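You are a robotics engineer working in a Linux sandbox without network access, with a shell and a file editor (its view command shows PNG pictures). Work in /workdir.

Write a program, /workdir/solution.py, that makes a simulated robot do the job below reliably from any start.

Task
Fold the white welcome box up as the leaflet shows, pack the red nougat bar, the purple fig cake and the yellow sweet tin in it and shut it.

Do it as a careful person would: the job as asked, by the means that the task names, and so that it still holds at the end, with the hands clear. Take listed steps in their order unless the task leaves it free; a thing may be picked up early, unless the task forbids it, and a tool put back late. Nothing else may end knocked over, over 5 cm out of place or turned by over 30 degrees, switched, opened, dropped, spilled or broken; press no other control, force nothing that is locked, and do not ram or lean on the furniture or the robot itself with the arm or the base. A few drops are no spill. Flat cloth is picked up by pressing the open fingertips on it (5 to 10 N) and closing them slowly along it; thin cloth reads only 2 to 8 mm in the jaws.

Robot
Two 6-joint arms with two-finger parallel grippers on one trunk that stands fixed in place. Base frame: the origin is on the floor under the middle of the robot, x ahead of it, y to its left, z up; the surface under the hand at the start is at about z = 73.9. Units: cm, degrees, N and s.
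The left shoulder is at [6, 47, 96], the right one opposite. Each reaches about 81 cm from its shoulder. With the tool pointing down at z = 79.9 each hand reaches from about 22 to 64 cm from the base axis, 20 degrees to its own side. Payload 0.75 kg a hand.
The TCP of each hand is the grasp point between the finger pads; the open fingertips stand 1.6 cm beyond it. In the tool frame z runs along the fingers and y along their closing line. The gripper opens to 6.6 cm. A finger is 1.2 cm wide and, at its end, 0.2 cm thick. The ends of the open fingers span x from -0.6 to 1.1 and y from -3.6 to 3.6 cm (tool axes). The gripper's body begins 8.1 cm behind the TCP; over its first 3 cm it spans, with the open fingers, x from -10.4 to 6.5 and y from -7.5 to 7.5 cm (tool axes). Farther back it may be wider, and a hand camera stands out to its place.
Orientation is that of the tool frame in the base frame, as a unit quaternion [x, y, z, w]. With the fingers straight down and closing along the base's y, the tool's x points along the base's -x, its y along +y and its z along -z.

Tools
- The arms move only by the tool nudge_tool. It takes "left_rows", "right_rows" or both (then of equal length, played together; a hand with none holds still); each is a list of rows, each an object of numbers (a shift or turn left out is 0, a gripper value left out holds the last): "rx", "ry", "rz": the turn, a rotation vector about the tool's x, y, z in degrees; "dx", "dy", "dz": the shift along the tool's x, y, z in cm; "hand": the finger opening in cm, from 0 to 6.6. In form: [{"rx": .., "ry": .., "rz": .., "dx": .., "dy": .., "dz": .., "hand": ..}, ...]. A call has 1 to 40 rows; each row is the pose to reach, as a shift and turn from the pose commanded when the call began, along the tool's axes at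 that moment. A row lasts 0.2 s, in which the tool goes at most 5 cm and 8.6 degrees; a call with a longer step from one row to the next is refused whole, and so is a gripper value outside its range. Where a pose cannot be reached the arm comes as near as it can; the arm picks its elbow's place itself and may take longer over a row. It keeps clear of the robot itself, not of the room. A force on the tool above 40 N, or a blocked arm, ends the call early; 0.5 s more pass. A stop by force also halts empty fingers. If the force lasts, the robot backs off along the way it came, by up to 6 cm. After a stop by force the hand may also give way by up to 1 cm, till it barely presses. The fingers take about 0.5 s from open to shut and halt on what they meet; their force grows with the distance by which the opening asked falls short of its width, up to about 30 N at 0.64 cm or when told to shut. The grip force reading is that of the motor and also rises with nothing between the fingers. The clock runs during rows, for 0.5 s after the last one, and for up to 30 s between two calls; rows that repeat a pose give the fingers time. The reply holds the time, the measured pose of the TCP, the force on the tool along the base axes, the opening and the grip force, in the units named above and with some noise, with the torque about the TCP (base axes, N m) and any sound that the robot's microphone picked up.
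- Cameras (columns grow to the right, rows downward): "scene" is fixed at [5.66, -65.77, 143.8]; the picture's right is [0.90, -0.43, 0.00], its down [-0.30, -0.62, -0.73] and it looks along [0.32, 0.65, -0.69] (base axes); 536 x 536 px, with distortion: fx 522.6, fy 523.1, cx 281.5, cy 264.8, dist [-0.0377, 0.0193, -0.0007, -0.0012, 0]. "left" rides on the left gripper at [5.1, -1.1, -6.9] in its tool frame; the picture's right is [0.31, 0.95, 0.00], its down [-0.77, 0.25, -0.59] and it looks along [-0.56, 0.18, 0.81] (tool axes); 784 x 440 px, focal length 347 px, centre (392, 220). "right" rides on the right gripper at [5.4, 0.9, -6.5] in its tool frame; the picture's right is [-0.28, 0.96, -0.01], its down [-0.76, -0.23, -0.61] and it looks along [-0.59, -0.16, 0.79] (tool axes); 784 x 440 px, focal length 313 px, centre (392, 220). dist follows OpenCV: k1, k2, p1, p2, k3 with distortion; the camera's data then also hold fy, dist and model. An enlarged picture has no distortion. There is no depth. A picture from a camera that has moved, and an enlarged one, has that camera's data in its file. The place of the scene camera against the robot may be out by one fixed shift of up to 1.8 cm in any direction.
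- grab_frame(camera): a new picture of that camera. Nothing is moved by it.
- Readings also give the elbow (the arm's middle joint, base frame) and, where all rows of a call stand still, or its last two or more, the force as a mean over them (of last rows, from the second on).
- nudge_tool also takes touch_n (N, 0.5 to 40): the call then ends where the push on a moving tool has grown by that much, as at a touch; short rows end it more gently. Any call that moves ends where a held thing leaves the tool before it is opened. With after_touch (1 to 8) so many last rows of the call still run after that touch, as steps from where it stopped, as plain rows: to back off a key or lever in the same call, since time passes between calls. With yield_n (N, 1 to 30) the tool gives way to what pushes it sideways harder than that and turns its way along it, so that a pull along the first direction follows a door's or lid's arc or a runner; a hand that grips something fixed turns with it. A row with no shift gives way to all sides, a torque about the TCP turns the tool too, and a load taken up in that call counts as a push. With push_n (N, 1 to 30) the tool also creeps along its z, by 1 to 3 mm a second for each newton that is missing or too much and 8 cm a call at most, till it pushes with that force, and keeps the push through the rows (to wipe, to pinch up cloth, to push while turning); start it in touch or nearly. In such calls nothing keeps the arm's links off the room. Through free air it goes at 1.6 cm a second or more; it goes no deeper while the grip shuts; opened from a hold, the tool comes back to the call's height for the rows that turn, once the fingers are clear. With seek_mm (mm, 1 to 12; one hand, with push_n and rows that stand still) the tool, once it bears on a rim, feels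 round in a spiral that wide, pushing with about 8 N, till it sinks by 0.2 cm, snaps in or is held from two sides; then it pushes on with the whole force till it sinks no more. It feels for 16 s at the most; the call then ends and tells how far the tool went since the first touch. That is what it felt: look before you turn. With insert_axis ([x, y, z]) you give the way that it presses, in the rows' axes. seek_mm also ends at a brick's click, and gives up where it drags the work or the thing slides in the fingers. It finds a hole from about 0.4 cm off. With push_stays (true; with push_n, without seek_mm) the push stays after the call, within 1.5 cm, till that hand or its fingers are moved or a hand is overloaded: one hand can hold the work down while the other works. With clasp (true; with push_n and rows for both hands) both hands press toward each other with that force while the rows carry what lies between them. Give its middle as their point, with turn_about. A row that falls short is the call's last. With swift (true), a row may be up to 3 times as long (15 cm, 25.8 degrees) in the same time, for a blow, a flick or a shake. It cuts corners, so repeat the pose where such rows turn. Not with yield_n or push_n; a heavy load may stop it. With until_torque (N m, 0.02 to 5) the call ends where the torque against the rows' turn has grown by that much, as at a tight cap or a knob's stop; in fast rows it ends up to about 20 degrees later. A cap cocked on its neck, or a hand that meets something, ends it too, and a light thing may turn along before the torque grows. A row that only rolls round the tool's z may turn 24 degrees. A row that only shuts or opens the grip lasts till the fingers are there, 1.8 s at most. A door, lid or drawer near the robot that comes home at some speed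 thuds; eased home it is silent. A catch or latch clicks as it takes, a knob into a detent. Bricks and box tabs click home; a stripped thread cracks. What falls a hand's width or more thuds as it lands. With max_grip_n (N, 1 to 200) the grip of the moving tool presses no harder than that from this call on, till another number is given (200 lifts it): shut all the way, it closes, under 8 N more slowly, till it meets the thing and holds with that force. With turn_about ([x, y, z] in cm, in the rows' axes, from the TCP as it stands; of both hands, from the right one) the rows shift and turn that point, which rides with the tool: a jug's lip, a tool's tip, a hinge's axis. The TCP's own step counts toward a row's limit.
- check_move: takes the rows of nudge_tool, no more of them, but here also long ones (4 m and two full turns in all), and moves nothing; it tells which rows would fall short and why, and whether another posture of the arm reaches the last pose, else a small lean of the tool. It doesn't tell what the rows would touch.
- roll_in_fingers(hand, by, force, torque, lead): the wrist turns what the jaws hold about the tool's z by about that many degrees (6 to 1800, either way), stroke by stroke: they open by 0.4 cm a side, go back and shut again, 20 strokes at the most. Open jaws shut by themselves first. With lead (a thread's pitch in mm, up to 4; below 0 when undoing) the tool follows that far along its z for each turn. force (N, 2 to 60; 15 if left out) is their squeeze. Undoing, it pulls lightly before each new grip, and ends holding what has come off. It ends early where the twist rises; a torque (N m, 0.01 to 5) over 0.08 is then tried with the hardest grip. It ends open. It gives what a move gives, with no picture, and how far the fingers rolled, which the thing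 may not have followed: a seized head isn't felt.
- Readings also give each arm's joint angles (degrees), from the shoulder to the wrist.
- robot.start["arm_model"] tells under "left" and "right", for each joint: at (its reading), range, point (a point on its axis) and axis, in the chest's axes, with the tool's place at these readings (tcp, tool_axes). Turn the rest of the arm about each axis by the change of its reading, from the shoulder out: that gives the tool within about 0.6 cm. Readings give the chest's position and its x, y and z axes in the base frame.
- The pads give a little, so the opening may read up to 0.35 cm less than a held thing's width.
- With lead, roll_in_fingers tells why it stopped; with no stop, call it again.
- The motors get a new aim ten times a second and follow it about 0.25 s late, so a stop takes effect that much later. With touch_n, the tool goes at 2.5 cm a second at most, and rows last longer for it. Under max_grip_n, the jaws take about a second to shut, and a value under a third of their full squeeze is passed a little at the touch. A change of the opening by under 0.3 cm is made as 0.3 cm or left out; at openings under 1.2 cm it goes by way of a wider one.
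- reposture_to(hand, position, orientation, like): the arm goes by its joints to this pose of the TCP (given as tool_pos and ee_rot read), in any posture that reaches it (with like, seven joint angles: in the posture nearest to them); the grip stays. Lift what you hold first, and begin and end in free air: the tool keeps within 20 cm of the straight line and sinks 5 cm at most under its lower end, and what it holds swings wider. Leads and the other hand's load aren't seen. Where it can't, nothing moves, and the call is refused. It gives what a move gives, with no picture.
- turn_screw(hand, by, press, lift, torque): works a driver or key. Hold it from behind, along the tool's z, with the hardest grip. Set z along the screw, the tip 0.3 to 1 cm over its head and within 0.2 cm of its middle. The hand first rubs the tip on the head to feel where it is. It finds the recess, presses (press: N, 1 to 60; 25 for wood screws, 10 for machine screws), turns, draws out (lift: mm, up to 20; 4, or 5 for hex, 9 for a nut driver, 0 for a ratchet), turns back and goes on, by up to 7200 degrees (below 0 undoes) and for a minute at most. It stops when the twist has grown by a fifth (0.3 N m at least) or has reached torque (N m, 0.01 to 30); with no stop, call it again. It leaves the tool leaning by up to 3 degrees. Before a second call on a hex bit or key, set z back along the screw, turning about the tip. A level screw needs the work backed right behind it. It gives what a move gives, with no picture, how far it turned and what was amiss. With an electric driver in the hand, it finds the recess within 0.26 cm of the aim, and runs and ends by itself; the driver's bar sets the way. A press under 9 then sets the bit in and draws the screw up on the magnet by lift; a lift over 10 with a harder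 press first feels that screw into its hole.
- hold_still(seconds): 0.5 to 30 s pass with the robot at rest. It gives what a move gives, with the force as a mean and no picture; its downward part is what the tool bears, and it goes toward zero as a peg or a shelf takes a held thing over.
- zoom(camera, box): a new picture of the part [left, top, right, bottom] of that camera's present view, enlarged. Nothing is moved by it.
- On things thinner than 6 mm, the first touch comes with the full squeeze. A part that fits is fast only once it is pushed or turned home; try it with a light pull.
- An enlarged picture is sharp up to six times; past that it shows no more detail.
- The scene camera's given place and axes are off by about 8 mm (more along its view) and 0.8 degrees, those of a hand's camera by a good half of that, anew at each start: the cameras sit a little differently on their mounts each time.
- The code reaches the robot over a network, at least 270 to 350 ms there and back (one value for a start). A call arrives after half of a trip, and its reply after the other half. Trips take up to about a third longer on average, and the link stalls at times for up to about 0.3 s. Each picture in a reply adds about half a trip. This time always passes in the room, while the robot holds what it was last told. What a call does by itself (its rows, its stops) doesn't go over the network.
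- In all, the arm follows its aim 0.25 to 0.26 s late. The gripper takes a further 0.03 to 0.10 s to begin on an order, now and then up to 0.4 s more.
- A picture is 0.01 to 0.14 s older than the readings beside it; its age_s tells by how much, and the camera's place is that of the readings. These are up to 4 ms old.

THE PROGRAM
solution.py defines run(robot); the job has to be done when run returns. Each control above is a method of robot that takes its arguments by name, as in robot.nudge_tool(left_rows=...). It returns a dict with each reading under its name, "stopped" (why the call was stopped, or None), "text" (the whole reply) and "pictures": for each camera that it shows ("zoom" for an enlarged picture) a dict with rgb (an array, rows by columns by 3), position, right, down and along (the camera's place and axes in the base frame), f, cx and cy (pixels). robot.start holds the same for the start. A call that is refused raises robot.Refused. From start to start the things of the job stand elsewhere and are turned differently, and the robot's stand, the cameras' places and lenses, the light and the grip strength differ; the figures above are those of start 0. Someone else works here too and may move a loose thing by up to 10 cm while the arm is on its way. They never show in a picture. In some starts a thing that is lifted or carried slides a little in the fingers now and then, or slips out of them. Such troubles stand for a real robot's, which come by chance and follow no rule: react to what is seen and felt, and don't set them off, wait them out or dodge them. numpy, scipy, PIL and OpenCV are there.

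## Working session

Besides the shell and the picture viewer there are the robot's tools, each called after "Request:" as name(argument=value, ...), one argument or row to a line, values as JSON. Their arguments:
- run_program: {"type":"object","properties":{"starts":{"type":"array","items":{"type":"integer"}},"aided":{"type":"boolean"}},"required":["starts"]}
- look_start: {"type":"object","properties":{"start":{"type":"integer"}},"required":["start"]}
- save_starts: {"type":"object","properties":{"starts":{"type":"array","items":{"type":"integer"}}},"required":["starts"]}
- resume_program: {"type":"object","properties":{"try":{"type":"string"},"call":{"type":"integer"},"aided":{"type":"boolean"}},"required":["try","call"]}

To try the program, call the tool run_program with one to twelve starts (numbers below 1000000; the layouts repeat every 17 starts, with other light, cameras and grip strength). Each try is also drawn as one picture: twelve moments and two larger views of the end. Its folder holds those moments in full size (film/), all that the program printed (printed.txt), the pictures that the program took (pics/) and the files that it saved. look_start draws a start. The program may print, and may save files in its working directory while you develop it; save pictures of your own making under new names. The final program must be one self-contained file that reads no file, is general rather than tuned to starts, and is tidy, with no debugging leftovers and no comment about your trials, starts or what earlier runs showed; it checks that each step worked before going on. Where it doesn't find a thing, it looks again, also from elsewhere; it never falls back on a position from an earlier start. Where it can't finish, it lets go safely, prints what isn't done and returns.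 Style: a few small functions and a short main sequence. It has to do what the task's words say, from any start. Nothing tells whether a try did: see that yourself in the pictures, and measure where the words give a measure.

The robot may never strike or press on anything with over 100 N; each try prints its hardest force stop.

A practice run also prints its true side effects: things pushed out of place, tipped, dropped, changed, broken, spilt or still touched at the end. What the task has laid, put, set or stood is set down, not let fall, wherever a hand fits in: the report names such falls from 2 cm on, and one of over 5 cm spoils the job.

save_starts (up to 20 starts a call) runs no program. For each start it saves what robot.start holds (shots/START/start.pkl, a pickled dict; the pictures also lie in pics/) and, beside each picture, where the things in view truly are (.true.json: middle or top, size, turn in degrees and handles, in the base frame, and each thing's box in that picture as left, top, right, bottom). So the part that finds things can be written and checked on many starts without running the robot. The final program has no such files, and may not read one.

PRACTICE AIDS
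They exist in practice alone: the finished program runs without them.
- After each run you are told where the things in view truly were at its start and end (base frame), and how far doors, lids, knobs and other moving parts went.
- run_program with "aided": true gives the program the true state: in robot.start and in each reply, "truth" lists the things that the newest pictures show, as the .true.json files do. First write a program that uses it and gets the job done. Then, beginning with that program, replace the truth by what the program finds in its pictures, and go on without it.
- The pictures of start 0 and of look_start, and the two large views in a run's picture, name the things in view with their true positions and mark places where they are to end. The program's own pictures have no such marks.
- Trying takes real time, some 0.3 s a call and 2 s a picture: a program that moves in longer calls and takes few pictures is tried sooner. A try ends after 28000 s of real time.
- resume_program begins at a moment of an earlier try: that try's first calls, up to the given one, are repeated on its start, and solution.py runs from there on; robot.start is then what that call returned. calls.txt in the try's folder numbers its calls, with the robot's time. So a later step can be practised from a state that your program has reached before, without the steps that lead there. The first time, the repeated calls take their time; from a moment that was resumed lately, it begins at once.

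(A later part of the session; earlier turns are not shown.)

```bash
cd /workdir; cat src/e_track.py; cat src/f_fold.py
```

```text
def find_fingertips(view, brightest, arm):
    """The middle of the open fingertips in the tool frame, from what stays dark in all of a hand's views."""
    corners, found = np.array([[0.55, side * (OPEN / 2 + 0.05), 0] for side in (-1, 1)]), []
    for corner in corners + TIP:
        at, across = view.project([corner, corner + [0, 1, 0]], arm.mount)
        low = np.maximum(at.astype(int) - 70, 0)
        patch = brightest[low[1]:low[1] + 140, low[0]:low[0] + 140]
        dark = np.uint8(patch < np.mean(np.percentile(patch, [3, 80])))
        _, labels, stats, _ = cv2.connectedComponentsWithStats(cv2.morphologyEx(dark, cv2.MORPH_OPEN, np.ones((9, 9))))
        body = cv2.dilate(np.uint8(labels == 1 + stats[1:, 4].argmax()), np.ones((13, 13)))
        pixels, outward = np.argwhere(body & dark)[:, ::-1] + low + 0.5, unit(across - at)[::-1] * [1, -1]
        found.append(pixels[pixels @ outward > max(pixels @ outward) - 1.5].mean(0) + 0.7 * outward)
    fit = least_squares(lambda tip: (view.project(corners + tip, arm.mount) - found).ravel(), TIP)
    log('tip', arm.name, fit.x - TIP, fit.fun)  # DEV
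    return fit.x if abs(fit.fun).max() < 3 and norm(fit.x - TIP) < 3 else None


def family(names):
    """Indices of some panels and of all that hang on them."""
    names = set(names)
    for name, panel in PANELS.items():
        if panel[0] in names:
            names.add(name)
    return [NAMES.index(name) for name in names]


def search_place(box, views, loose, shift, turn, blur):
    """The pose near the believed one at which the panels that are not loose match the views best."""
    frames = box.T @ panel_frames(box.folds)
    shifts = np.c_[np.mgrid[-shift:shift:31j, -shift:shift:31j].reshape(2, -1).T, np.zeros(31 * 31)]
    turns = [box.T @ pose(rot(z=a)) @ inv(box.T) for a in np.linspace(-turn, turn, 25)]
    score = np.zeros((len(turns), len(shifts)))
    for view in views:
        which, maps = edges_in_sight(frames, view.T[:3, 3])[::2], view.edge_maps(blur)
        which = which[~np.isin(EDGE_PANEL[which], family(loose))]
        points, normals = edge_points(frames, which), view.edge_pixels(frames, which)[1]
        for i, T in enumerate(turns):
            score[i] += view.edge_match(maps, view.project(apply(T, points) + shifts[:, None]), normals)[0].sum(1)
    i, j = np.unravel_index(score.argmax(), score.shape)
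    return shifted(turns[i] @ box.T, shifts[j])


def choose_folds(box, views, groups, loose):
    """From each group of sets of crease angles, take the one at which the box matches the views best."""
    known = box.T @ panel_frames(box.folds)
    maps = [(view, view.edge_maps(3), view.card_map(view.silhouette(known, family(loose)))) for view in views]
    maps = [(view, np.maximum(edges, 0.7 * np.roll(edges, 8, 0)), card) for view, edges, card in maps]

    def score(folds):
        frames, total = box.T @ panel_frames({**box.folds, **folds}), 0
        for view, edges, card in maps:
            match, shown = view.edge_match(edges, *view.edge_pixels(frames, edges_in_sight(frames, view.T[:3, 3])))
            total += match.sum() - 0.25 * shown.sum() + 0.3 * np.sum(card * view.silhouette(frames))
        return total

    for choices in groups:
        box.folds.update(max(choices, key=score))


def fit_box(box, views, loose):
    """Fit the box's pose and creases closely; returns the share of its edges that fits."""
    start, folds, n = box.T, np.array(list(box.folds.values())), len(box.folds)

    def state(x):
        return start @ pose(rot(z=x[2]), [x[0], x[1], 0]), dict(zip(box.folds, folds + x[3:3 + n]))

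    def model(x):
        T, angles = state(x)
        return T @ panel_frames(angles), [view.T @ twist(e) for view, e in zip(views, x[3 + n:].reshape(-1, 6))]

    spread = [1, 1, 3] + [10 if name in loose else 0.5 if box.folds[name] > 2 else 0.03 for name in box.folds]
    spread += [0.15, 0.15, 0.15, 0.1, 0.1, 0.1] * len(views)
    x, _, share = fit_edges(views, model, np.zeros(len(spread)), spread, (7, 5, 4, 3, 2, 1.5, 1.5))
    box.T, box.folds = state(x)
    return share


def angles(name, low, high):
    return [{name: a} for a in np.arange(low, high + 1, 3)]


def track(box, views, groups, doubtful):
    """Bring the box up to date; each group lists the states that some of its creases may be in.  True if it fits.

    A weak fit counts only if it agrees with a doubtful one from other views; else it joins those."""
    before, loose, others = (box.T, dict(box.folds)), [name for choices in groups for name in choices[0]], list(doubtful)
    for far in (False, True):
        if far:
            box.T = search_place(box, views, loose, 16, 40, 7)
        box.T = search_place(box, views, loose, 3.5, 12, 3)
        choose_folds(box, views, groups, loose)
        share = fit_box(box, views, loose)
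        seen(box, share, loose)  # DEV
        shape = edge_points(box.T @ panel_frames(box.folds))
        confirmed = any(abs(shape - other).max() < 1.2 for other in others)
        if share > (0.36 if not confirmed else 0.28 if loose else 0.2):
            return True
        doubtful.append(shape)
        box.T, box.folds = before[0], dict(before[1])
    return False


def hulls_in(mask):
    """The convex hulls of the larger blobs in a mask, largest first."""
    mask = cv2.morphologyEx(cv2.medianBlur(np.uint8(mask), 3), cv2.MORPH_CLOSE, np.ones((7, 7)))
    hulls = [cv2.convexHull(c)[:, 0] for c in cv2.findContours(mask, cv2.RETR_EXTERNAL, cv2.CHAIN_APPROX_SIMPLE)[0]]
    return sorted((h for h in hulls if cv2.contourArea(h) > 300), key=cv2.contourArea, reverse=True)


def coloured_blobs(view, bounds):
    """The hulls of what has some colour, and the points on each where that colour ends sharply, not in glare."""
    seeds, lit = cv2.inRange(view.tint, *bounds) > 0, np.minimum(view.rgb.max(2) / 40, 1)
    for rough in hulls_in(seeds)[:3]:
        away = cv2.distanceTransform(cv2.fillConvexPoly(np.ones(seeds.shape, np.uint8), rough, 0), cv2.DIST_L2, 3)
        inside, around = seeds & (away == 0), (abs(away - 12) < 3) & ~view.robot
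        if not (inside.any() and around.any()):
            continue
        ground = np.median(view.tint[around], 0)
        contrast = np.median(view.tint[inside], 0) - ground
        level = (view.tint - ground) @ contrast / (contrast @ contrast + 1e-6) * lit
        step = cv2.morphologyEx(cv2.medianBlur(level, 5), cv2.MORPH_GRADIENT, np.ones((7, 7)))
        for hull in hulls_in((away < 9) & (level > 0.3))[:1]:
            rim = np.concatenate([np.linspace(a, b, round(norm(b - a) / 2), False) for a, b in zip(hull, np.roll(hull, -1, 0))])
            yield hull, rim[view.shows(rim) & (sample(step, rim[None] + 0.5)[0] > 0.28)] + 0.5


def find_sweet(view, sweet, z):
    """The pose of a sweet that lies at about some height, fitted to its outline.

    None unless it shows well, or fairly well where it is expected."""
    def outline(x):
        pixels = view.project(apply(pose(rot(z=x[3]), x[:3]), sweet.corners))
        pixels = pixels[cv2.convexHull(np.float32(pixels), returnPoints=False)[:, 0]]
        return pixels, np.roll(pixels, -1, 0) - pixels

    def misfit(x, rim):
        corners, sides = outline(x)
        normals = sides[:, ::-1] * [1, -1] / norm(sides, axis=1)[:, None]
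        return np.r_[np.sum((rim[:, None] - corners) * normals, 2).max(1), (x[2] - z) * 25]

    for hull, rim in coloured_blobs(view, sweet.colour):
        middle, (a, b), turn = cv2.minAreaRect(np.float32(view.on_plane(hull, z + 1.5)[:, :2]))
        turn += 90 * (b > a)
        hidden = max(sweet.length - max(a, b), 0) * np.array([cos(turn), sin(turn)])      # either end may be out of sight
        fit = min((least_squares(misfit, [*middle + end * hidden, z, turn], loss='soft_l1', args=(rim,)) for end in (-0.5, 0.5)),
                  key=lambda fit: fit.cost)
        miss = np.percentile(abs(fit.fun), 85) * norm(fit.x[:3] - view.T[:3, 3]) / view.f
        shown = 2 * len(rim) / norm(outline(fit.x)[1], axis=1).sum()
        log('~  sweet', sweet.name, fit.x - [0, 0, z, 0], round(miss, 2), round(shown, 2))  # DEV
        T = pose(rot(z=fit.x[3]), fit.x[:3])
        leeway = 1.5 if sweet.at is not None and sweet.distance(T) < 2.2 else 1
        if miss < 0.35 * leeway and shown > 0.6 / leeway and abs(fit.x[2] - z) < 1.2 * leeway:
            return T
    return None


def bare_table(views, z):
    """Points on the left half of the table's plane, and how far bare table extends round each."""
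    grid = np.stack([*np.mgrid[15:70:0.5, 0:65:0.5], np.full((110, 130), z)], -1)
    middle, bare = norm(grid[..., :2] - [42, 25], axis=2) < 13, np.zeros(grid.shape[:2], bool)
    for view in views:
        pixels = view.project(grid)
        shown = view.shows(pixels)
        colour = sample(cv2.blur(view.tint, (3, 3)), pixels)
        if (shown & middle).any():
            bare |= shown & (abs(colour - np.median(colour[shown & middle], 0)) < [0.15, 0.045]).all(2)
    bare = cv2.medianBlur(np.uint8(np.pad(bare[1:-1, 1:-1], 1)), 3)
    return grid, cv2.distanceTransform(bare, cv2.DIST_L2, 5) / 2


# ---------------------------------------------------------------- handling the box

OWN_SIDE = {'left': 1, 'right': -1}


def stand_by(rig, hand):
    rig.travel(hand, [pose(aim(-UP, [-1, OWN_SIDE[hand], 0]), [32, 36 * OWN_SIDE[hand], 96])], OPEN, 90)


def withdraw(rig, box, hand, away=20, height=17, aside=0):
    """Take a hand up and back to where its camera overlooks the box."""
    side, (x, y) = OWN_SIDE[hand], box.T[:2, 3]
    if hand == 'right' and box.folds['front'] > 80 and box.folds['lid'] < 80:
        away += 14                              # the lid is next
    T = pose(aim(-UP, [0, side, 0]), [np.clip(x + aside, 29, 36 - 3 * side), side * max(side * y + away, 3), box.level(height)])
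    rig.travel(hand, [T], OPEN, box.level(8))


def look(rig, box, hands, *loose, aside=0):
    """Bring the box up to date from the cameras of some hands, if need be from other places."""
    doubtful = []
    for place in ((20, 17, aside), (16, 25, aside), (28, 22, aside), (18, 20, aside - 5)):
        for hand in hands:
            withdraw(rig, box, hand, *place)
        if track(box, [rig.view(hand) for hand in hands], loose, doubtful):
            return
    raise Failed('the box cannot be made out')


def let_go(rig):
    """Ease the fingers open and draw both hands back."""
    for hand, arm in rig.arms.items():
        T, arm.grip = arm.tip_pose(), arm.width
        keys = [Key(shifted(T @ pose(p=[0, 0, -back]), up * UP), min(arm.width + wider, OPEN), speed=back / 2)
                for back, up, wider in ((0.5, 0.2, 0.35), (0.9, 0.4, 0.35), (1.2, 1.2, 2), (7, 1.2, 2))]
        with suppress(Stopped):
            rig.move(options={'max_grip_n': 200}, **{hand: keys})


def repeat(rig, stroke, check, tries, what):
    """Do a stroke until the check after it passes."""
    for _ in range(tries):
        try:
            stroke()
        except Stopped:
            log('   !! STOPPED', traceback.format_exc().split('in stroke')[-1][:150], repr(sys.exc_info()[1])[:90])  # DEV
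            let_go(rig)
        if check():
            return
    raise Failed(what)


def pinning(box, hand, y, lean=0., toward=0.):
    """Pose of a hand with its open fingertips on the box's middle line, leaning toward its shoulder."""
    way = unit([-toward, OWN_SIDE[hand], 0])
    return pose(aim(-UP - lean * way, way), apply(box.T, [0, y, HALF + 0.5 * lean]))


def pin(rig, hand, T, force=14):
    """Hold the box down at a pose; returns that pose at the height where the fingertips met the card."""
    rig.travel(hand, [shifted(T, UP), T], OPEN, T[2, 3] + 9)
    for forces in ((0, 4, force), [force], [force], [force]):
        rig.move(speed=0.4, **{hand: [Key(T, push=-f * UP) for f in forces]})
        above = rig.arms[hand].lag[2]
        log('~pin', hand, force, round(above, 2), rig.reply[hand + '_contact_force'])  # DEV
        T = shifted(T, above * UP)
        if abs(above) < 0.1:
            break
    return T


def feel_card(rig, box, hand):
    """Press on the card to learn how far the fingertips truly stand out."""
    T = max((pinning(box, hand, y * OWN_SIDE[hand]) for y in (10, 5, 0, -5)), key=clears_trunk)
    rig.arms[hand].tip[2] += (pin(rig, hand, T) - T)[2, 3]
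    rig.move(speed=0.5, **{hand: [T, shifted(T, UP)]})


def slide(rig, box, pins, way):
    """Drag the box under the fingertips of one hand or both through some poses."""
    force, keys = 18 - 4.5 * len(pins), {}
    for hand, T in pins.items():
        T = pin(rig, hand, T, force)
        points = [apply(B @ inv(box.T), T[:3, 3]) for B in [box.T] + way]
        keys[hand] = [Key(pose(T[:3, :3], p), push=force * (0.32 * unit(b - a) - UP))
                      for a, b in zip(points, points[1:]) for p in (a, b)]
    rig.move(speed=1, **keys)
    arms = [rig.arms[hand] for hand in pins]
    for _ in range(2):
        if max(norm(arm.lag[:2]) for arm in arms) > 0.6:
            log('~lag', [arm.lag for arm in arms])  # DEV
            rig.move(**{arm.name: Key(arm.target, push=arm.push - arm.lag * [2, 3, 0]) for arm in arms})
    rig.move(**{hand: [shifted(rig.arms[hand].tip_pose(), z * UP) for z in (0, 1)] for hand in pins})
    log('~drag', list(pins), way[-1][:2, 3])  # DEV
    box.T = way[-1]
    look(rig, box, list(pins))


def place(rig, box, x, y):
    """Slide the box to a place; as long as its front lies flat, a second hand also turns it square."""
    goal = pose(p=[x, y, box.level(0)])
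    for slack in (1, 1, 1, 1.2, 1.4, 1.6, 2):
        off, askew = (goal - box.T)[:3, 3], norm(rotvec(box.T)) > 4 * slack and box.folds['front'] < 10
        if abs(off[0]) < slack and abs(off[1]) < 2 * slack and not askew:
            return
        helpers = [pinning(box, 'left', 16, lean, 0.4) for lean in (0.35, 0.6)]
        helpers = [T for T in helpers if askew and rig.arms['left'].reaches(T, shifted(T, 9 * UP))]
        pins = [T for T in (pinning(box, 'right', at, 0.02 * (16 + at)) for at in (-16, -12, -8, -5)) if clears_trunk(T)]
        if helpers and pins:
            slide(rig, box, {'right': pins[0], 'left': helpers[0]},
                  [blend(box.T, shifted(goal, [0, 3, 0]), t / 4) for t in range(1, 5)] + [goal])
        else:
            slide(rig, box, {'right': pinning(box, 'right', -4)}, [shifted(box.T, off * (0.4 if askew else 1))])
    raise Failed('the box cannot be slid into place')


def take_side(rig, box, hand, along, lean, z):
    """Grip the near side from above, which also sets it upright."""
    side = OWN_SIDE[hand]
    T = box.T @ pose(aim([0, -lean * side, -1], [0, -side, 0]), [-8.15, along, z])
    rig.travel(hand, [shifted(T, -0.7 * box.T[:3, 0])], 4, box.level(9))
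    rig.move(speed=0.3, rest=3, **{hand: Key(T, 0)})
    return T


def leave_side(rig, box, hand, back=6):
    eased = shifted(rig.arms[hand].tip_pose(), 0.2 * UP)
    T = shifted(eased, -0.7 * box.T[:3, 0])
    rig.move(**{hand: [eased, eased, Key(T, 4, speed=0.4), T @ pose(p=[0, 0, -back])]})
< truncated lines 300-429 >
... hand, name):
    """Take an ear round its crease with one finger, the other behind the side, and nip the two together."""
    side = PANELS[name][0]
    C = box.crease(name, np.sign(PANELS[side][1][0]) * 11.4, {side: 86})

    def key(a, away=0):
        middle, down = rot(y=-a / 2) @ UP, [-0.27, -np.sign(C[2, 1]), 0]
        reach = 3.2 * sin(a / 2) - 1.2 - 0.15 * cos(a / 2) - away
        return Key(C @ pose(aim(down, -middle), reach * middle), 6.4 * cos(a / 2) + 0.2)

    rig.travel(hand, [key(-15, 1).T] + [key(a).T for a in (0, 60, 120, 180)], OPEN, box.level(9))
    rig.move(speed=1, rest=3, **{hand: [key(a) for a in np.linspace(-15, 164, 12)]})
    log('tuck', name, peek(rig, hand, name), rig.arms[hand].width, rig.reply[hand + '_grip_force'])  # DEV
    rig.move(speed=1.5, **{hand: [key(a) for a in np.linspace(164, 60, 6)] + [shifted(key(60, 0.5).T, 4 * UP)]})


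def fold_ear(rig, box, name, x, y):
    """One hand pins the blank while the other tucks an ear in."""
    hand, helper, at, lean = ('left', 'right', -17, 0.2) if 'front' in name else ('right', 'left', 13, 0.3)

    def stroke():
        place(rig, box, x, y)
        pin(rig, helper, pinning(box, helper, at, lean))
        tuck_ear(rig, box, hand, name)

    def tucked():
        look(rig, box, [helper, hand], angles(PANELS[name][0], 60, 87), angles(name, 0, 120))
        return box.folds[name] > 78

    repeat(rig, stroke, tucked, 4, 'an ear does not stay in')


def fold_ears(rig, box):
    for name, x, y in (('back ear-', 37, -10.5), ('front ear-', 37, -10.5), ('back ear+', 33.5, -9), ('front ear+', 33.5, -9)):
        fold_ear(rig, box, name, x, y)


def on_inner_wall(box, front, over, x, force, backed=True):
    """Key frame of the left hand with one fingertip on the inner wall and, if backed, the other behind the front wall."""
    def panel(front):
        top = min(0.8 * over, 84)
        return inv(box.T) @ box.panel('inner', {'front': front, 'top': top, 'inner': over - top})

    point, tilt = [x, np.interp(over, [120, 160], [17.6, 19]), -0.2], min(35, 0.8 * (160 - over)) if backed else 45
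    behind = np.interp(over, [65, 100], [11.5, 9])      # that finger stays clear until it is well below the wall's top
    width = backed * min((behind - apply(panel(90), point)[1]) / cos(tilt), OPEN)
    R = aim([0, -sin(tilt), -cos(tilt)], [-1, 0, 0])
    push = box.T[:3, :3] @ rot(x=min(front + over, 180)) @ UP
    return Key(box.T @ pose(R, apply(panel(front), point) + R[:, 1] * width / 2), width, force * push)


def raise_front(rig, box):
    """One hand lifts the box by a side; a finger of the other gets under the front wall, raises it and bends its top over."""
    C, R = box.crease('front', -5), rot(y=45) @ aim(-UP, [0, 1, 0])

    def under(a, radius=8.8):
        return C @ pose(R, rot(y=-a) @ [radius, 0, 0])

    steps = [(a, 0, 2) for a in (35, 50, 65, 80, 90)] + [(90, a, 5) for a in range(15, 76, 15)] + [(90, 45, 0), (65, 35, 0), (35, 25, 0)]
    keys = [on_inner_wall(box, front, over, -5, force, False) for front, over, force in steps]
    rig.travel('left', [under(2.5, 13), under(3), keys[9].T], 0, box.level(9))
    hold = take_side(rig, box, 'right', -1, 0.25, 2)
    rig.move(speed=1, right=shifted(hold, 4.5 * UP))
    rig.move(speed=1, left=[under(3, 9.7), under(15, 9), under(25)], right=[shifted(hold, 4.5 * UP)] * 2 + [hold])
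    rig.move(speed=1.2, left=keys, right=[Key(hold, push=key.push * [-1, -1, 0] - 5 * UP) for key in keys])
    leave_side(rig, box, 'right')


def hold_sides(rig, box):
    """Lay the right fingers across the back ears and draw them down and together, which sets both sides upright."""
    y = -2.6 - 2 * cos(box.folds['back ear+']) - 2 * cos(box.folds['back ear-'])
    closing = np.interp(min(box.folds['side+'], box.folds['side-']), [72, 79], [3.6, 2.6])
    keys = [Key(box.T @ pose(aim([0, cos(40), -sin(40)], UP), [0, y + t * (-2.1 - y), 4.4 - 1.2 * t]),
                OPEN - closing * t, -(3 + 15 * t) * UP) for t in np.linspace(0, 1, 10)]
    rig.travel('right', [shifted(keys[0].T, UP)], OPEN, box.level(9))
    rig.move(speed=0.3, right=keys)
    return keys[::-2]


def straighten_back_ears(rig, box):
    start, end = (box.T @ pose(aim([0, 0.2, -1], UP), [0, y, 1.3]) for y in (-13, -8.6))
    rig.travel('right', [start, end], OPEN, box.level(7))
    rig.move(speed=1, right=[end, end, start])


def press_tabs(rig, box, x=-1, meanwhile=None):
    """Press on the top of the front wall with the right hand; the left keeps away unless it has something to do meanwhile."""
    T = box.T @ pose(aim([0.25, 0.1, -1], [-0.3, 1, 0]), [x, 8.1, 5.4])
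    above, aside = shifted(T, UP), shifted(T, [0, -12, 2])
    if not meanwhile:
        withdraw(rig, box, 'left', 32)
    rig.travel('right', [aside, T], 0, box.level(7))
    rig.move(speed=0.3, rest=3, right=[Key(above, speed=2)] + [Key(T, push=-force * UP) for force in range(0, 29, 2)])
    st(rig, box, 'press')  # DEV
    if meanwhile:
        meanwhile()
        st(rig, box, 'let go')  # DEV
    rig.move(right=[Key(T, push=-12 * UP), T, above, aside])


def roll_front(rig, box):
    """Take the inner wall over the ears and down, squeeze the double wall shut and press its tabs into their slots."""
    def over(a):                                # the front wall must not bear on the ears while the inner one passes them
        return np.interp(a, [45, 80, 125, 160], [88, 85, 85, 89]), a, 5, min(3, (180 - a) / 20)

    def astride(y, z, grip, tilt=0):
        return Key(box.T @ pose(aim([0, -sin(tilt), -cos(tilt)], [-1, 0, 0]), [5, y, z]), grip)

    def work_tabs_in():
        for _ in range(3):
            if rig.clicks == clicks:
                rig.move(left=[astride(8.3, 0.7, 1.4)] * 5 + [astride(8.3, 0.7, 0)] * 7)
                st(rig, box, 'work')  # DEV
        rig.move(rest=5, options={'max_grip_n': 200}, left=astride(8.2, 1, 3))

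    hook, clicks = max(box.folds['top'] + box.folds['inner'], 29), rig.clicks
    if hook < 70:                               # the front wall is raised by its hook, else from behind
        steps = np.linspace([box.folds['front'] - 10, hook - 5, 5, 0], over(1.35 * hook), 5)
        keys = [on_inner_wall(box, *step) for step in [*steps, *map(over, np.linspace(1.35 * hook, 105, 8))]]
        keys.insert(0, Key(shifted(keys[0].T, [0, 2.5, 0]), keys[0].grip))
    else:
        keys = [astride(11, 4.7, OPEN, 35), astride(6, 5, OPEN, 35), on_inner_wall(box, 90, 105, 5, 0)]
    letting_go = hold_sides(rig, box)
    rig.travel('left', [key.T for key in keys[::3]] + [astride(8, 1, 0).T], keys[0].grip, box.level(12))
    rig.move(speed=1, left=keys)
    st(rig, box, 'roll')  # DEV
    rig.move(right=letting_go)                  # the sides must give, for the inner wall to pass between them
    st(rig, box, 'roll')  # DEV
    rig.move(speed=1, left=[on_inner_wall(box, *over(a)) for a in range(110, 161, 5)])
    st(rig, box, 'rolled')  # DEV
    if rig.arms['left'].lag[2] > 1.2:
        raise Stopped('the inner wall is caught')
    for _ in range(6):                          # rocking the hand walks the tabs along the floor
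        rig.move(rest=3, left=[astride(8.3, 0.7, 0, tilt) for tilt in (-3, -3, 1, 6, 11, 11, 5, 0)])
        st(rig, box, 'squeeze')  # DEV
        if rig.arms['left'].width < 1:
            break
    rig.move(options={'max_grip_n': 8}, left=astride(8.3, 0.7, 0))
    press_tabs(rig, box, -6, work_tabs_in)
    straighten_back_ears(rig, box)
    rig.move(left=astride(8.2, 8, 3))


ROLLED = dict.fromkeys(['front', 'top', 'inner', 'side+', 'side-', 'front ear+', 'front ear-'], 90)


def fold_front(rig, box):
    """Raise the front wall, roll the inner wall over the ears and press on it until its tabs have clicked."""
    clicks, flat = rig.clicks, {name: box.folds[name] for name in ROLLED}
    sprung = [{**flat, 'front': front, 'top': 0.6 * hook, 'inner': 0.4 * hook}
              for front in range(0, 66, 4) for hook in (range(26, 111, 12) if front > 35 else [0])]

    def locked():
        look(rig, box, HANDS, sprung + [ROLLED], angles('back ear+', 60, 100), angles('back ear-', 60, 100))
        return box.folds['front'] > 80 and rig.clicks > clicks

    def stroke():
        if box.folds['top'] + box.folds['inner'] < 45:
            place(rig, box, 36, -11)
            raise_front(rig, box)
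            look(rig, box, HANDS, sprung)
        if box.folds['front'] > 80:
            press_tabs(rig, box)
        elif box.folds['front'] > 35:
            place(rig, box, 36.5, -4)
            roll_front(rig, box)

    repeat(rig, stroke, locked, 7, 'the front wall does not lock')
    press_tabs(rig, box)
    box.folds.update(ROLLED)
    look(rig, box, HANDS)


def crease_lid_panel(rig, box, name, top, wanted):
    """Fold a wing or the flap in while the lid lies on the table and the left hand holds the box."""
    x, *crease = {'wing+': (32, -23, 4.43, -1), 'wing-': (40.5, -23, 4.43, 1), 'flap': (36, 0, 4.27, -1)}[name]

    def stroke():
        held = take_front(rig, box, x, -5)
        rig.move(speed=1, left=[held(8), held(0)])      # off the table, the box settles in the grip
        look(rig, box, ['right'])
        if box.folds[name] < 29:
            prise(rig, box, name, *crease, held=held)
            look(rig, box, ['right'], angles(name, 0, 54))
        if box.folds[name] >= 29:
            overfold(rig, box, name, *crease, top, 45 if top < 150 else 33)
        leave_front(rig)

    def folded():
        look(rig, box, HANDS, angles(name, 0, min(0.62 * top, 99)))
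        return box.folds[name] >= wanted

    repeat(rig, stroke, folded, 6, 'the wings and the flap are not all folded in')


def crease_lid(rig, box):
    for name, top, wanted in (('wing+', 140, 65), ('flap', 106, 42), ('wing-', 130, 65), ('wing-', 176, 90), ('wing+', 176, 90)):
        crease_lid_panel(rig, box, name, top, wanted)


def behind_lid(box, a, beyond=0.):
    """Key frame of the right hand with its fingertips on the outside of the lid, which has been turned by an angle."""
    back, along = min(0.72 * a, 90), np.interp(a, [70, 125], [13, 10.5]) + beyond
    point = apply(box.panel('lid', {'back': back, 'lid': a - back}), [0, -13.75 - along, -0.5])
    return Key(pose(box.T[:3, :3] @ aim([0, np.interp(a, [50, 100], [1, 1.6]), -1], UP), point), OPEN)


LID_PLACE = (37, -1)
RAISED = [{'back': back, 'lid': lid} for back in range(0, 52, 3) for lid in range(0, back + 4, 3)]
AJAR = [{'back': back, 'lid': lid} for back in range(48, 89, 5) for lid in range(20, back, 5)]


def fetch(rig, box):
    """Slide the box by its front wall to where both hands reach the lid."""
    take_front(rig, box, *LID_PLACE)
    leave_front(rig)
    look(rig, box, HANDS)


def raise_lid(rig, box):
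    """Tip the box sideways so that the right hand gets under the lid, and bend the back wall and the lid up."""
    def stroke():
        fetch(rig, box)
        T, edge = take_side(rig, box, 'left', -1, 0.65, 0.9), box.T @ pose(p=[8.3, 0, 0])
        tipped = edge @ pose(rot(y=20)) @ inv(edge) @ T
        rig.travel('right', [behind_lid(box, 4, 8).T] + [behind_lid(box, a).T for a in (5, 60, 115)], OPEN, box.level(8))
        rig.move(speed=1, left=tipped)
        rig.move(speed=1, right=[behind_lid(box, 4, 2), behind_lid(box, 16)],
                 left=[tipped, Key(shifted(T, -0.4 * UP), 0, -15 * UP)])
        rig.move(right=[behind_lid(box, a) for a in range(25, 116, 15)])
        log('lid up', peek(rig, 'left', 'back', 'lid'))  # DEV
        rig.move(right=[behind_lid(box, a) for a in range(100, 24, -15)] + [behind_lid(box, 25, 12)])
        leave_side(rig, box, 'left')

    def raised():
        look(rig, box, HANDS, RAISED)
        return box.folds['back'] + box.folds['lid'] > 27

    repeat(rig, stroke, raised, 3, 'the back wall and the lid are not raised')


def over_flap(box, lid, flap, down=0., inward=0.):
    """Key frame of the left hand with one fingertip on the lid and the other on its flap."""
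    folds = {'back': 90, 'lid': lid, 'flap': flap}
    a, b = apply(box.panel('lid', folds), [0, -26.7, -HALF]), apply(box.panel('flap', folds), [0, -33.25, -HALF])
    x, y = box.T[:3, 0], box.T[:3, 1]
    return Key(pose(aim(np.cross(b - a, x), -x), (a + b) / 2), norm(b - a) - inward / 15, -down * UP - inward * y)


def tuck_flap(rig, box):
    """The right hand backs the box while the left bends the flap in behind the front wall and presses the lid down."""
    backing = box.T @ pose(aim([0, 0.85, -1], UP), [0, -9.4, 3.6])
    on_top = box.T @ pose(aim([0, 0.08, -1], [-1, 0, 0]), [0, 6.8, 5.5])
    steps = ((69, 60, 3, 0), (69, 75, 3, 2), (70, 90, 3, 3), (71, 107, 3, 3), (78, 107, 4, 3))
    rig.travel('left', [over_flap(box, *a).T for a in ((60, 45), (69, 45), (78, 105), (90, 40))], OPEN, box.level(15))
    rig.move(speed=0.4, left=over_flap(box, 69, 48, 3))
    rig.move(right=[shifted(rig.arms['right'].target, [0, -2, 1.5]), shifted(backing, [0, -2, 4]),
                    shifted(backing, [0, -1.5, 0]), Key(backing, speed=0.5)])
    log('backed', peek(rig, 'left', 'back', 'lid', 'flap', 'wing+', 'wing-'))  # DEV
    rig.move(speed=0.6, left=[over_flap(box, *step) for step in steps],
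             right=[Key(backing, push=0.7 * step[3] * box.T[:3, 1]) for step in steps])
    log('tucked', peek(rig, 'left', 'back', 'lid', 'flap', 'wing+', 'wing-'))  # DEV
    rig.move(speed=0.5, right=backing,
             left=[over_flap(box, 79, 80, 4), over_flap(box, 83, 45, 6), Key(on_top, 5.4, -8 * UP), Key(on_top, 5.4, -14 * UP)])
    log('pressed', peek(rig, 'left', 'back', 'lid', 'flap', 'wing+', 'wing-'))  # DEV
    rig.move(speed=0.5, left=[on_top, shifted(on_top, 4 * UP)], right=shifted(backing, [0, -2, 2]))


def shut_lid(rig, box):
    """Bring the lid over, which slides its wings in between the sides, and tuck its flap in."""
    def stroke():
        start = box.folds['back'] + box.folds['lid'] - 12
        keys = [behind_lid(box, a) for a in np.linspace(start, max(start, 130), 8)]
        if start < 110:
            take_side(rig, box, 'left', 3, 0.85, 2.9)
        rig.travel('right', [behind_lid(box, start, 8 * (start < 70)).T] + [key.T for key in keys], OPEN, box.level(8))
        rig.move(right=keys)
        if start < 110:
            leave_side(rig, box, 'left', 12)
        rig.move(speed=1, right=[behind_lid(box, a) for a in (140, 150, 158)])
        log('leaning', peek(rig, 'left', 'back', 'lid', 'flap', 'wing+', 'wing-'), (rig.arms['right'].tip_pose() - rig.arms['right'].target)[:3, 3])  # DEV
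        if rig.arms['right'].lag[2] > 1.5:
            raise Stopped('the lid is caught')
        tuck_flap(rig, box)

    def shut():
        look(rig, box, HANDS, RAISED + AJAR + [{'back': 88, 'lid': 94, 'flap': 86}])
        return box.folds['back'] + box.folds['lid'] > 177

    look(rig, box, HANDS, RAISED)
    if norm(box.T[:2, 3] - LID_PLACE) > 4:
        fetch(rig, box)
    repeat(rig, stroke, shut, 3, 'the lid does not stay shut')
```

```bash
cd /workdir; sed -n 125,262p src/f_fold.py
```

```text
def leave_side(rig, box, hand, back=6):
    eased = shifted(rig.arms[hand].tip_pose(), 0.2 * UP)
    T = shifted(eased, -0.7 * box.T[:3, 0])
    rig.move(**{hand: [eased, eased, Key(T, 4, speed=0.4), T @ pose(p=[0, 0, -back])]})


def take_front(rig, box, x, y):
    """Grip the front wall with the left hand and slide the box to a place; returns the hand's key for a tipped box."""
    grip, goal = pose(aim([0.25, 0, -1], [-1, 0, 0]), [0, -0.5, 1.9]), pose(p=[x, y, box.level(0)])

    def held(T, tip=0):
        return Key(T @ pose(rot(x=-tip), [0, 8.8, -HALF]) @ grip, 0, -4 * UP)

    rig.travel('left', [held(box.T).T, held(goal).T, held(goal, 15).T], 4, box.level(9))
    rig.move(speed=1, left=[Key(held(box.T).T, 0)] * 5 + [held(goal)])
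    box.T = shifted(goal, rig.arms['left'].lag * [1, 1, 0])
    rig.move(left=held(box.T))
    return partial(held, box.T)


def leave_front(rig):
    T = rig.arms['left'].tip_pose()
    rig.move(left=[Key(T, 3)] * 3 + [shifted(T, 6 * UP)])


# ---------------------------------------------------------------- folding

def pinch(C, R, tilt, back, width, grip, force, z=HALF, pull=0.):
    """Key frame of a hand with one fingertip behind a crease and the other toward the panel's edge."""
    turned = rot(y=-tilt) @ R
    finger = [-back, 0, z + 0.5 * abs(R[2, 0]) + 0.15 * sin(tilt)]
    return Key(C @ pose(turned, finger + np.sign(turned[0, 1]) * turned[:, 1] * width / 2), grip, -force * (UP + pull * C[:3, 0]))


def prise(rig, box, name, along, length, facing, press=16, lean=0., pull=0., held=None):
    """Bend a low panel up: one finger presses behind the crease, the other takes the edge, and the hand rolls.

    If the left hand holds the box, it first tips it, so that the edge comes to lie well up the finger."""
    arm, C, R = rig.arms['right'], box.crease(name, along), aim([0, lean, -1], [0, facing, 0])
    reach, top = length * cos(22 if held else box.folds[name]), 52
    back = min(OPEN - reach - 0.5, 0.9)
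    least = (reach - 0.15) * (box.folds[name] > 11)     # keeps the fingertip out of the crease

    def key(tilt, grip, force, z=HALF):
        return pinch(C, R, tilt, back + 0.8 * bool(held), grip or back + reach - 0.3 * (tilt / 50) ** 2, grip or least, force, z, pull)

    if held:
        ready = pinch(C, R, -20, 5.7 - length, OPEN, OPEN, 0, 2.6)
        rig.travel('right', [ready.T] + [key(tilt, 0, 0).T for tilt in (0, top / 2, top)], OPEN, box.level(8))
        rig.move(speed=1, left=held(11))
        rig.move(speed=0.4, rest=2, right=key(-20, length + 0.8, 0, 2.1))
        rig.move(speed=0.3, right=[key(-1.5, back + reach, force) for force in (2, 5, press)],
                 left=[held(tip) for tip in (7, 3, 0)])
    else:
        wide = min(back + reach + 0.7, OPEN)
        rig.travel('right', [key(tilt, wide, 0, 1).T for tilt in (0, top / 2, top)], wide, box.level(8))
        rig.move(speed=0.3, right=[key(-1.5, wide, force) for force in (0, 5, press)])
    miss = (inv(C) @ (arm.tip_pose() - arm.target))[:3, 3]; peek(rig, 'right')  # DEV
    with suppress(Stopped):                     # the end of the roll is as hard as the arm allows
        rig.move(rest=0, options={'max_grip_n': press / 2},
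                 right=[key(tilt, 0, press) for tilt in [-1.5] * 7 + [*np.linspace(0, top, 9)[1:]]])
    log('prise', name, miss, 'w', arm.width, rig.reply['right_grip_force'], peek(rig, 'right', name))  # DEV
    arm.grip = arm.width + 0.35
    eased = [shifted(key(top, 0, 0).T @ pose(p=[0, 0, -out]), 0.4 * out * UP) for out in (0, 0.5, 0.9)]
    for _ in range(3):                          # the card clings to the fingertip until the hand has rolled back
        with suppress(Stopped):
            return rig.move(speed=1, rest=10, options={'max_grip_n': 200},
                            right=eased + [key(top - 15, OPEN, 0, 1.3), key(0, OPEN, 0, 1.6)])
    raise Stopped('the hand cannot roll back')


def lift_off(rig, box):
    """Lift the right hand while the left pins the blank, an edge of which may be wedged on a finger."""
    low = rig.arms['right'].target
    T = pin(rig, 'left', pinning(box, 'left', (inv(box.T) @ low)[1, 3] + 15.5, 0.6), 16)
    rig.move(speed=1, right=shifted(low, 8 * UP))
    log('~lift off', rig.arms['right'].lag, rig.arms['left'].lag)  # DEV
    rig.move(speed=0.5, left=[T, shifted(T, UP)])
    stand_by(rig, 'left')


def overfold(rig, box, name, along, length, facing, top, roll=45):
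    """Fold a raised panel far past upright: one fingertip holds the card down behind it while the hand rolls and shuts."""
    C, R, low = box.crease(name, along), aim(-UP, [0, facing, 0]), box.folds[name]
    back = min(OPEN - length * cos(low) - 0.6, 4.1 if roll > 40 else 5.7)

    def key(a, force, z=HALF):
        if a < 90 + roll:
            tilt = np.interp(a, [low, max(low + 15, 85), 90 + roll], [0, min(7 * back, 0.7 * roll), roll])
            width = length * sin(90 + tilt - a) + back * cos(tilt)
        else:
            x, y = back + back * sin(roll) * cos(a), back * sin(roll) * sin(a)
            tilt, width = atan2(y, x), np.hypot(x, y)
        return pinch(C, R, tilt, back, min(width, OPEN), min(width, OPEN) - sin(a) * force / 100, force, z)

    outside = shifted(key(0, 0, 1).T, 1.2 * C[:3, 0])   # the finger comes down well clear of the panel's edge
    rig.travel('right', [outside] + [key(a, 0, 1).T for a in (0, 100, 135)], OPEN, box.level(8))
    rig.move(speed=0.3, right=[key(0, 0, 1)] * 2 + [key(0, force) for force in (0, 5, 15)])
    rig.move(speed=0.5, rest=3, right=[key(a, 10 + a / 15) for a in np.linspace(low, top, 12)])
    log('over', name, top, peek(rig, 'right', name), rig.arms['right'].width, rig.reply['right_contact_force'])  # DEV
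    rig.move(speed=0.5, right=[key(a, a / 15) for a in np.linspace(top, top / 2, 9)] + [key(0, 0, 1)])


def fold_side(rig, box, sign):
    """Prise a side up, first by its back ear, and overfold it until it stands."""
    side, ear = (name + ('+' if sign > 0 else '-') for name in ('side', 'back ear'))

    def stroke():
        if box.folds[side] > 30:
            place(rig, box, 35.6 - 1.4 * sign, -12 - sign)
            overfold(rig, box, side, 1 + sign, 5.15, -sign, 135 if box.folds[side] < 55 else 150)
            return
        place(rig, box, 35.5 - 2 * sign, -12 - 2 * sign)
        if box.folds[side] > 11:
            prise(rig, box, side, -6, 5.15, -sign)
        elif box.folds[ear] > 14:
            prise(rig, box, side, -10.6, 5, -sign, pull=0.1 + 0.1 * sign)
        else:
            prise(rig, box, ear, sign * 10.9, 5.66, sign, 14, 0.25 * sign)
        lift_off(rig, box)

    def stands():
        look(rig, box, ['right'], angles(side, 0, min(box.folds[side] + 48, 84)), angles(ear, -3, 48), aside=6 * sign - 1)
        return box.folds[side] > 73

    repeat(rig, stroke, stands, 14, 'a side does not stand up')


def fold_sides(rig, box):
    for sign in (1, -1):
        fold_side(rig, box, sign)


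def tuck_ear(rig, box, hand, name):
    """Take an ear round its crease with one finger, the other behind the side, and nip the two together."""
    side = PANELS[name][0]
    C = box.crease(name, np.sign(PANELS[side][1][0]) * 11.4, {side: 86})
```

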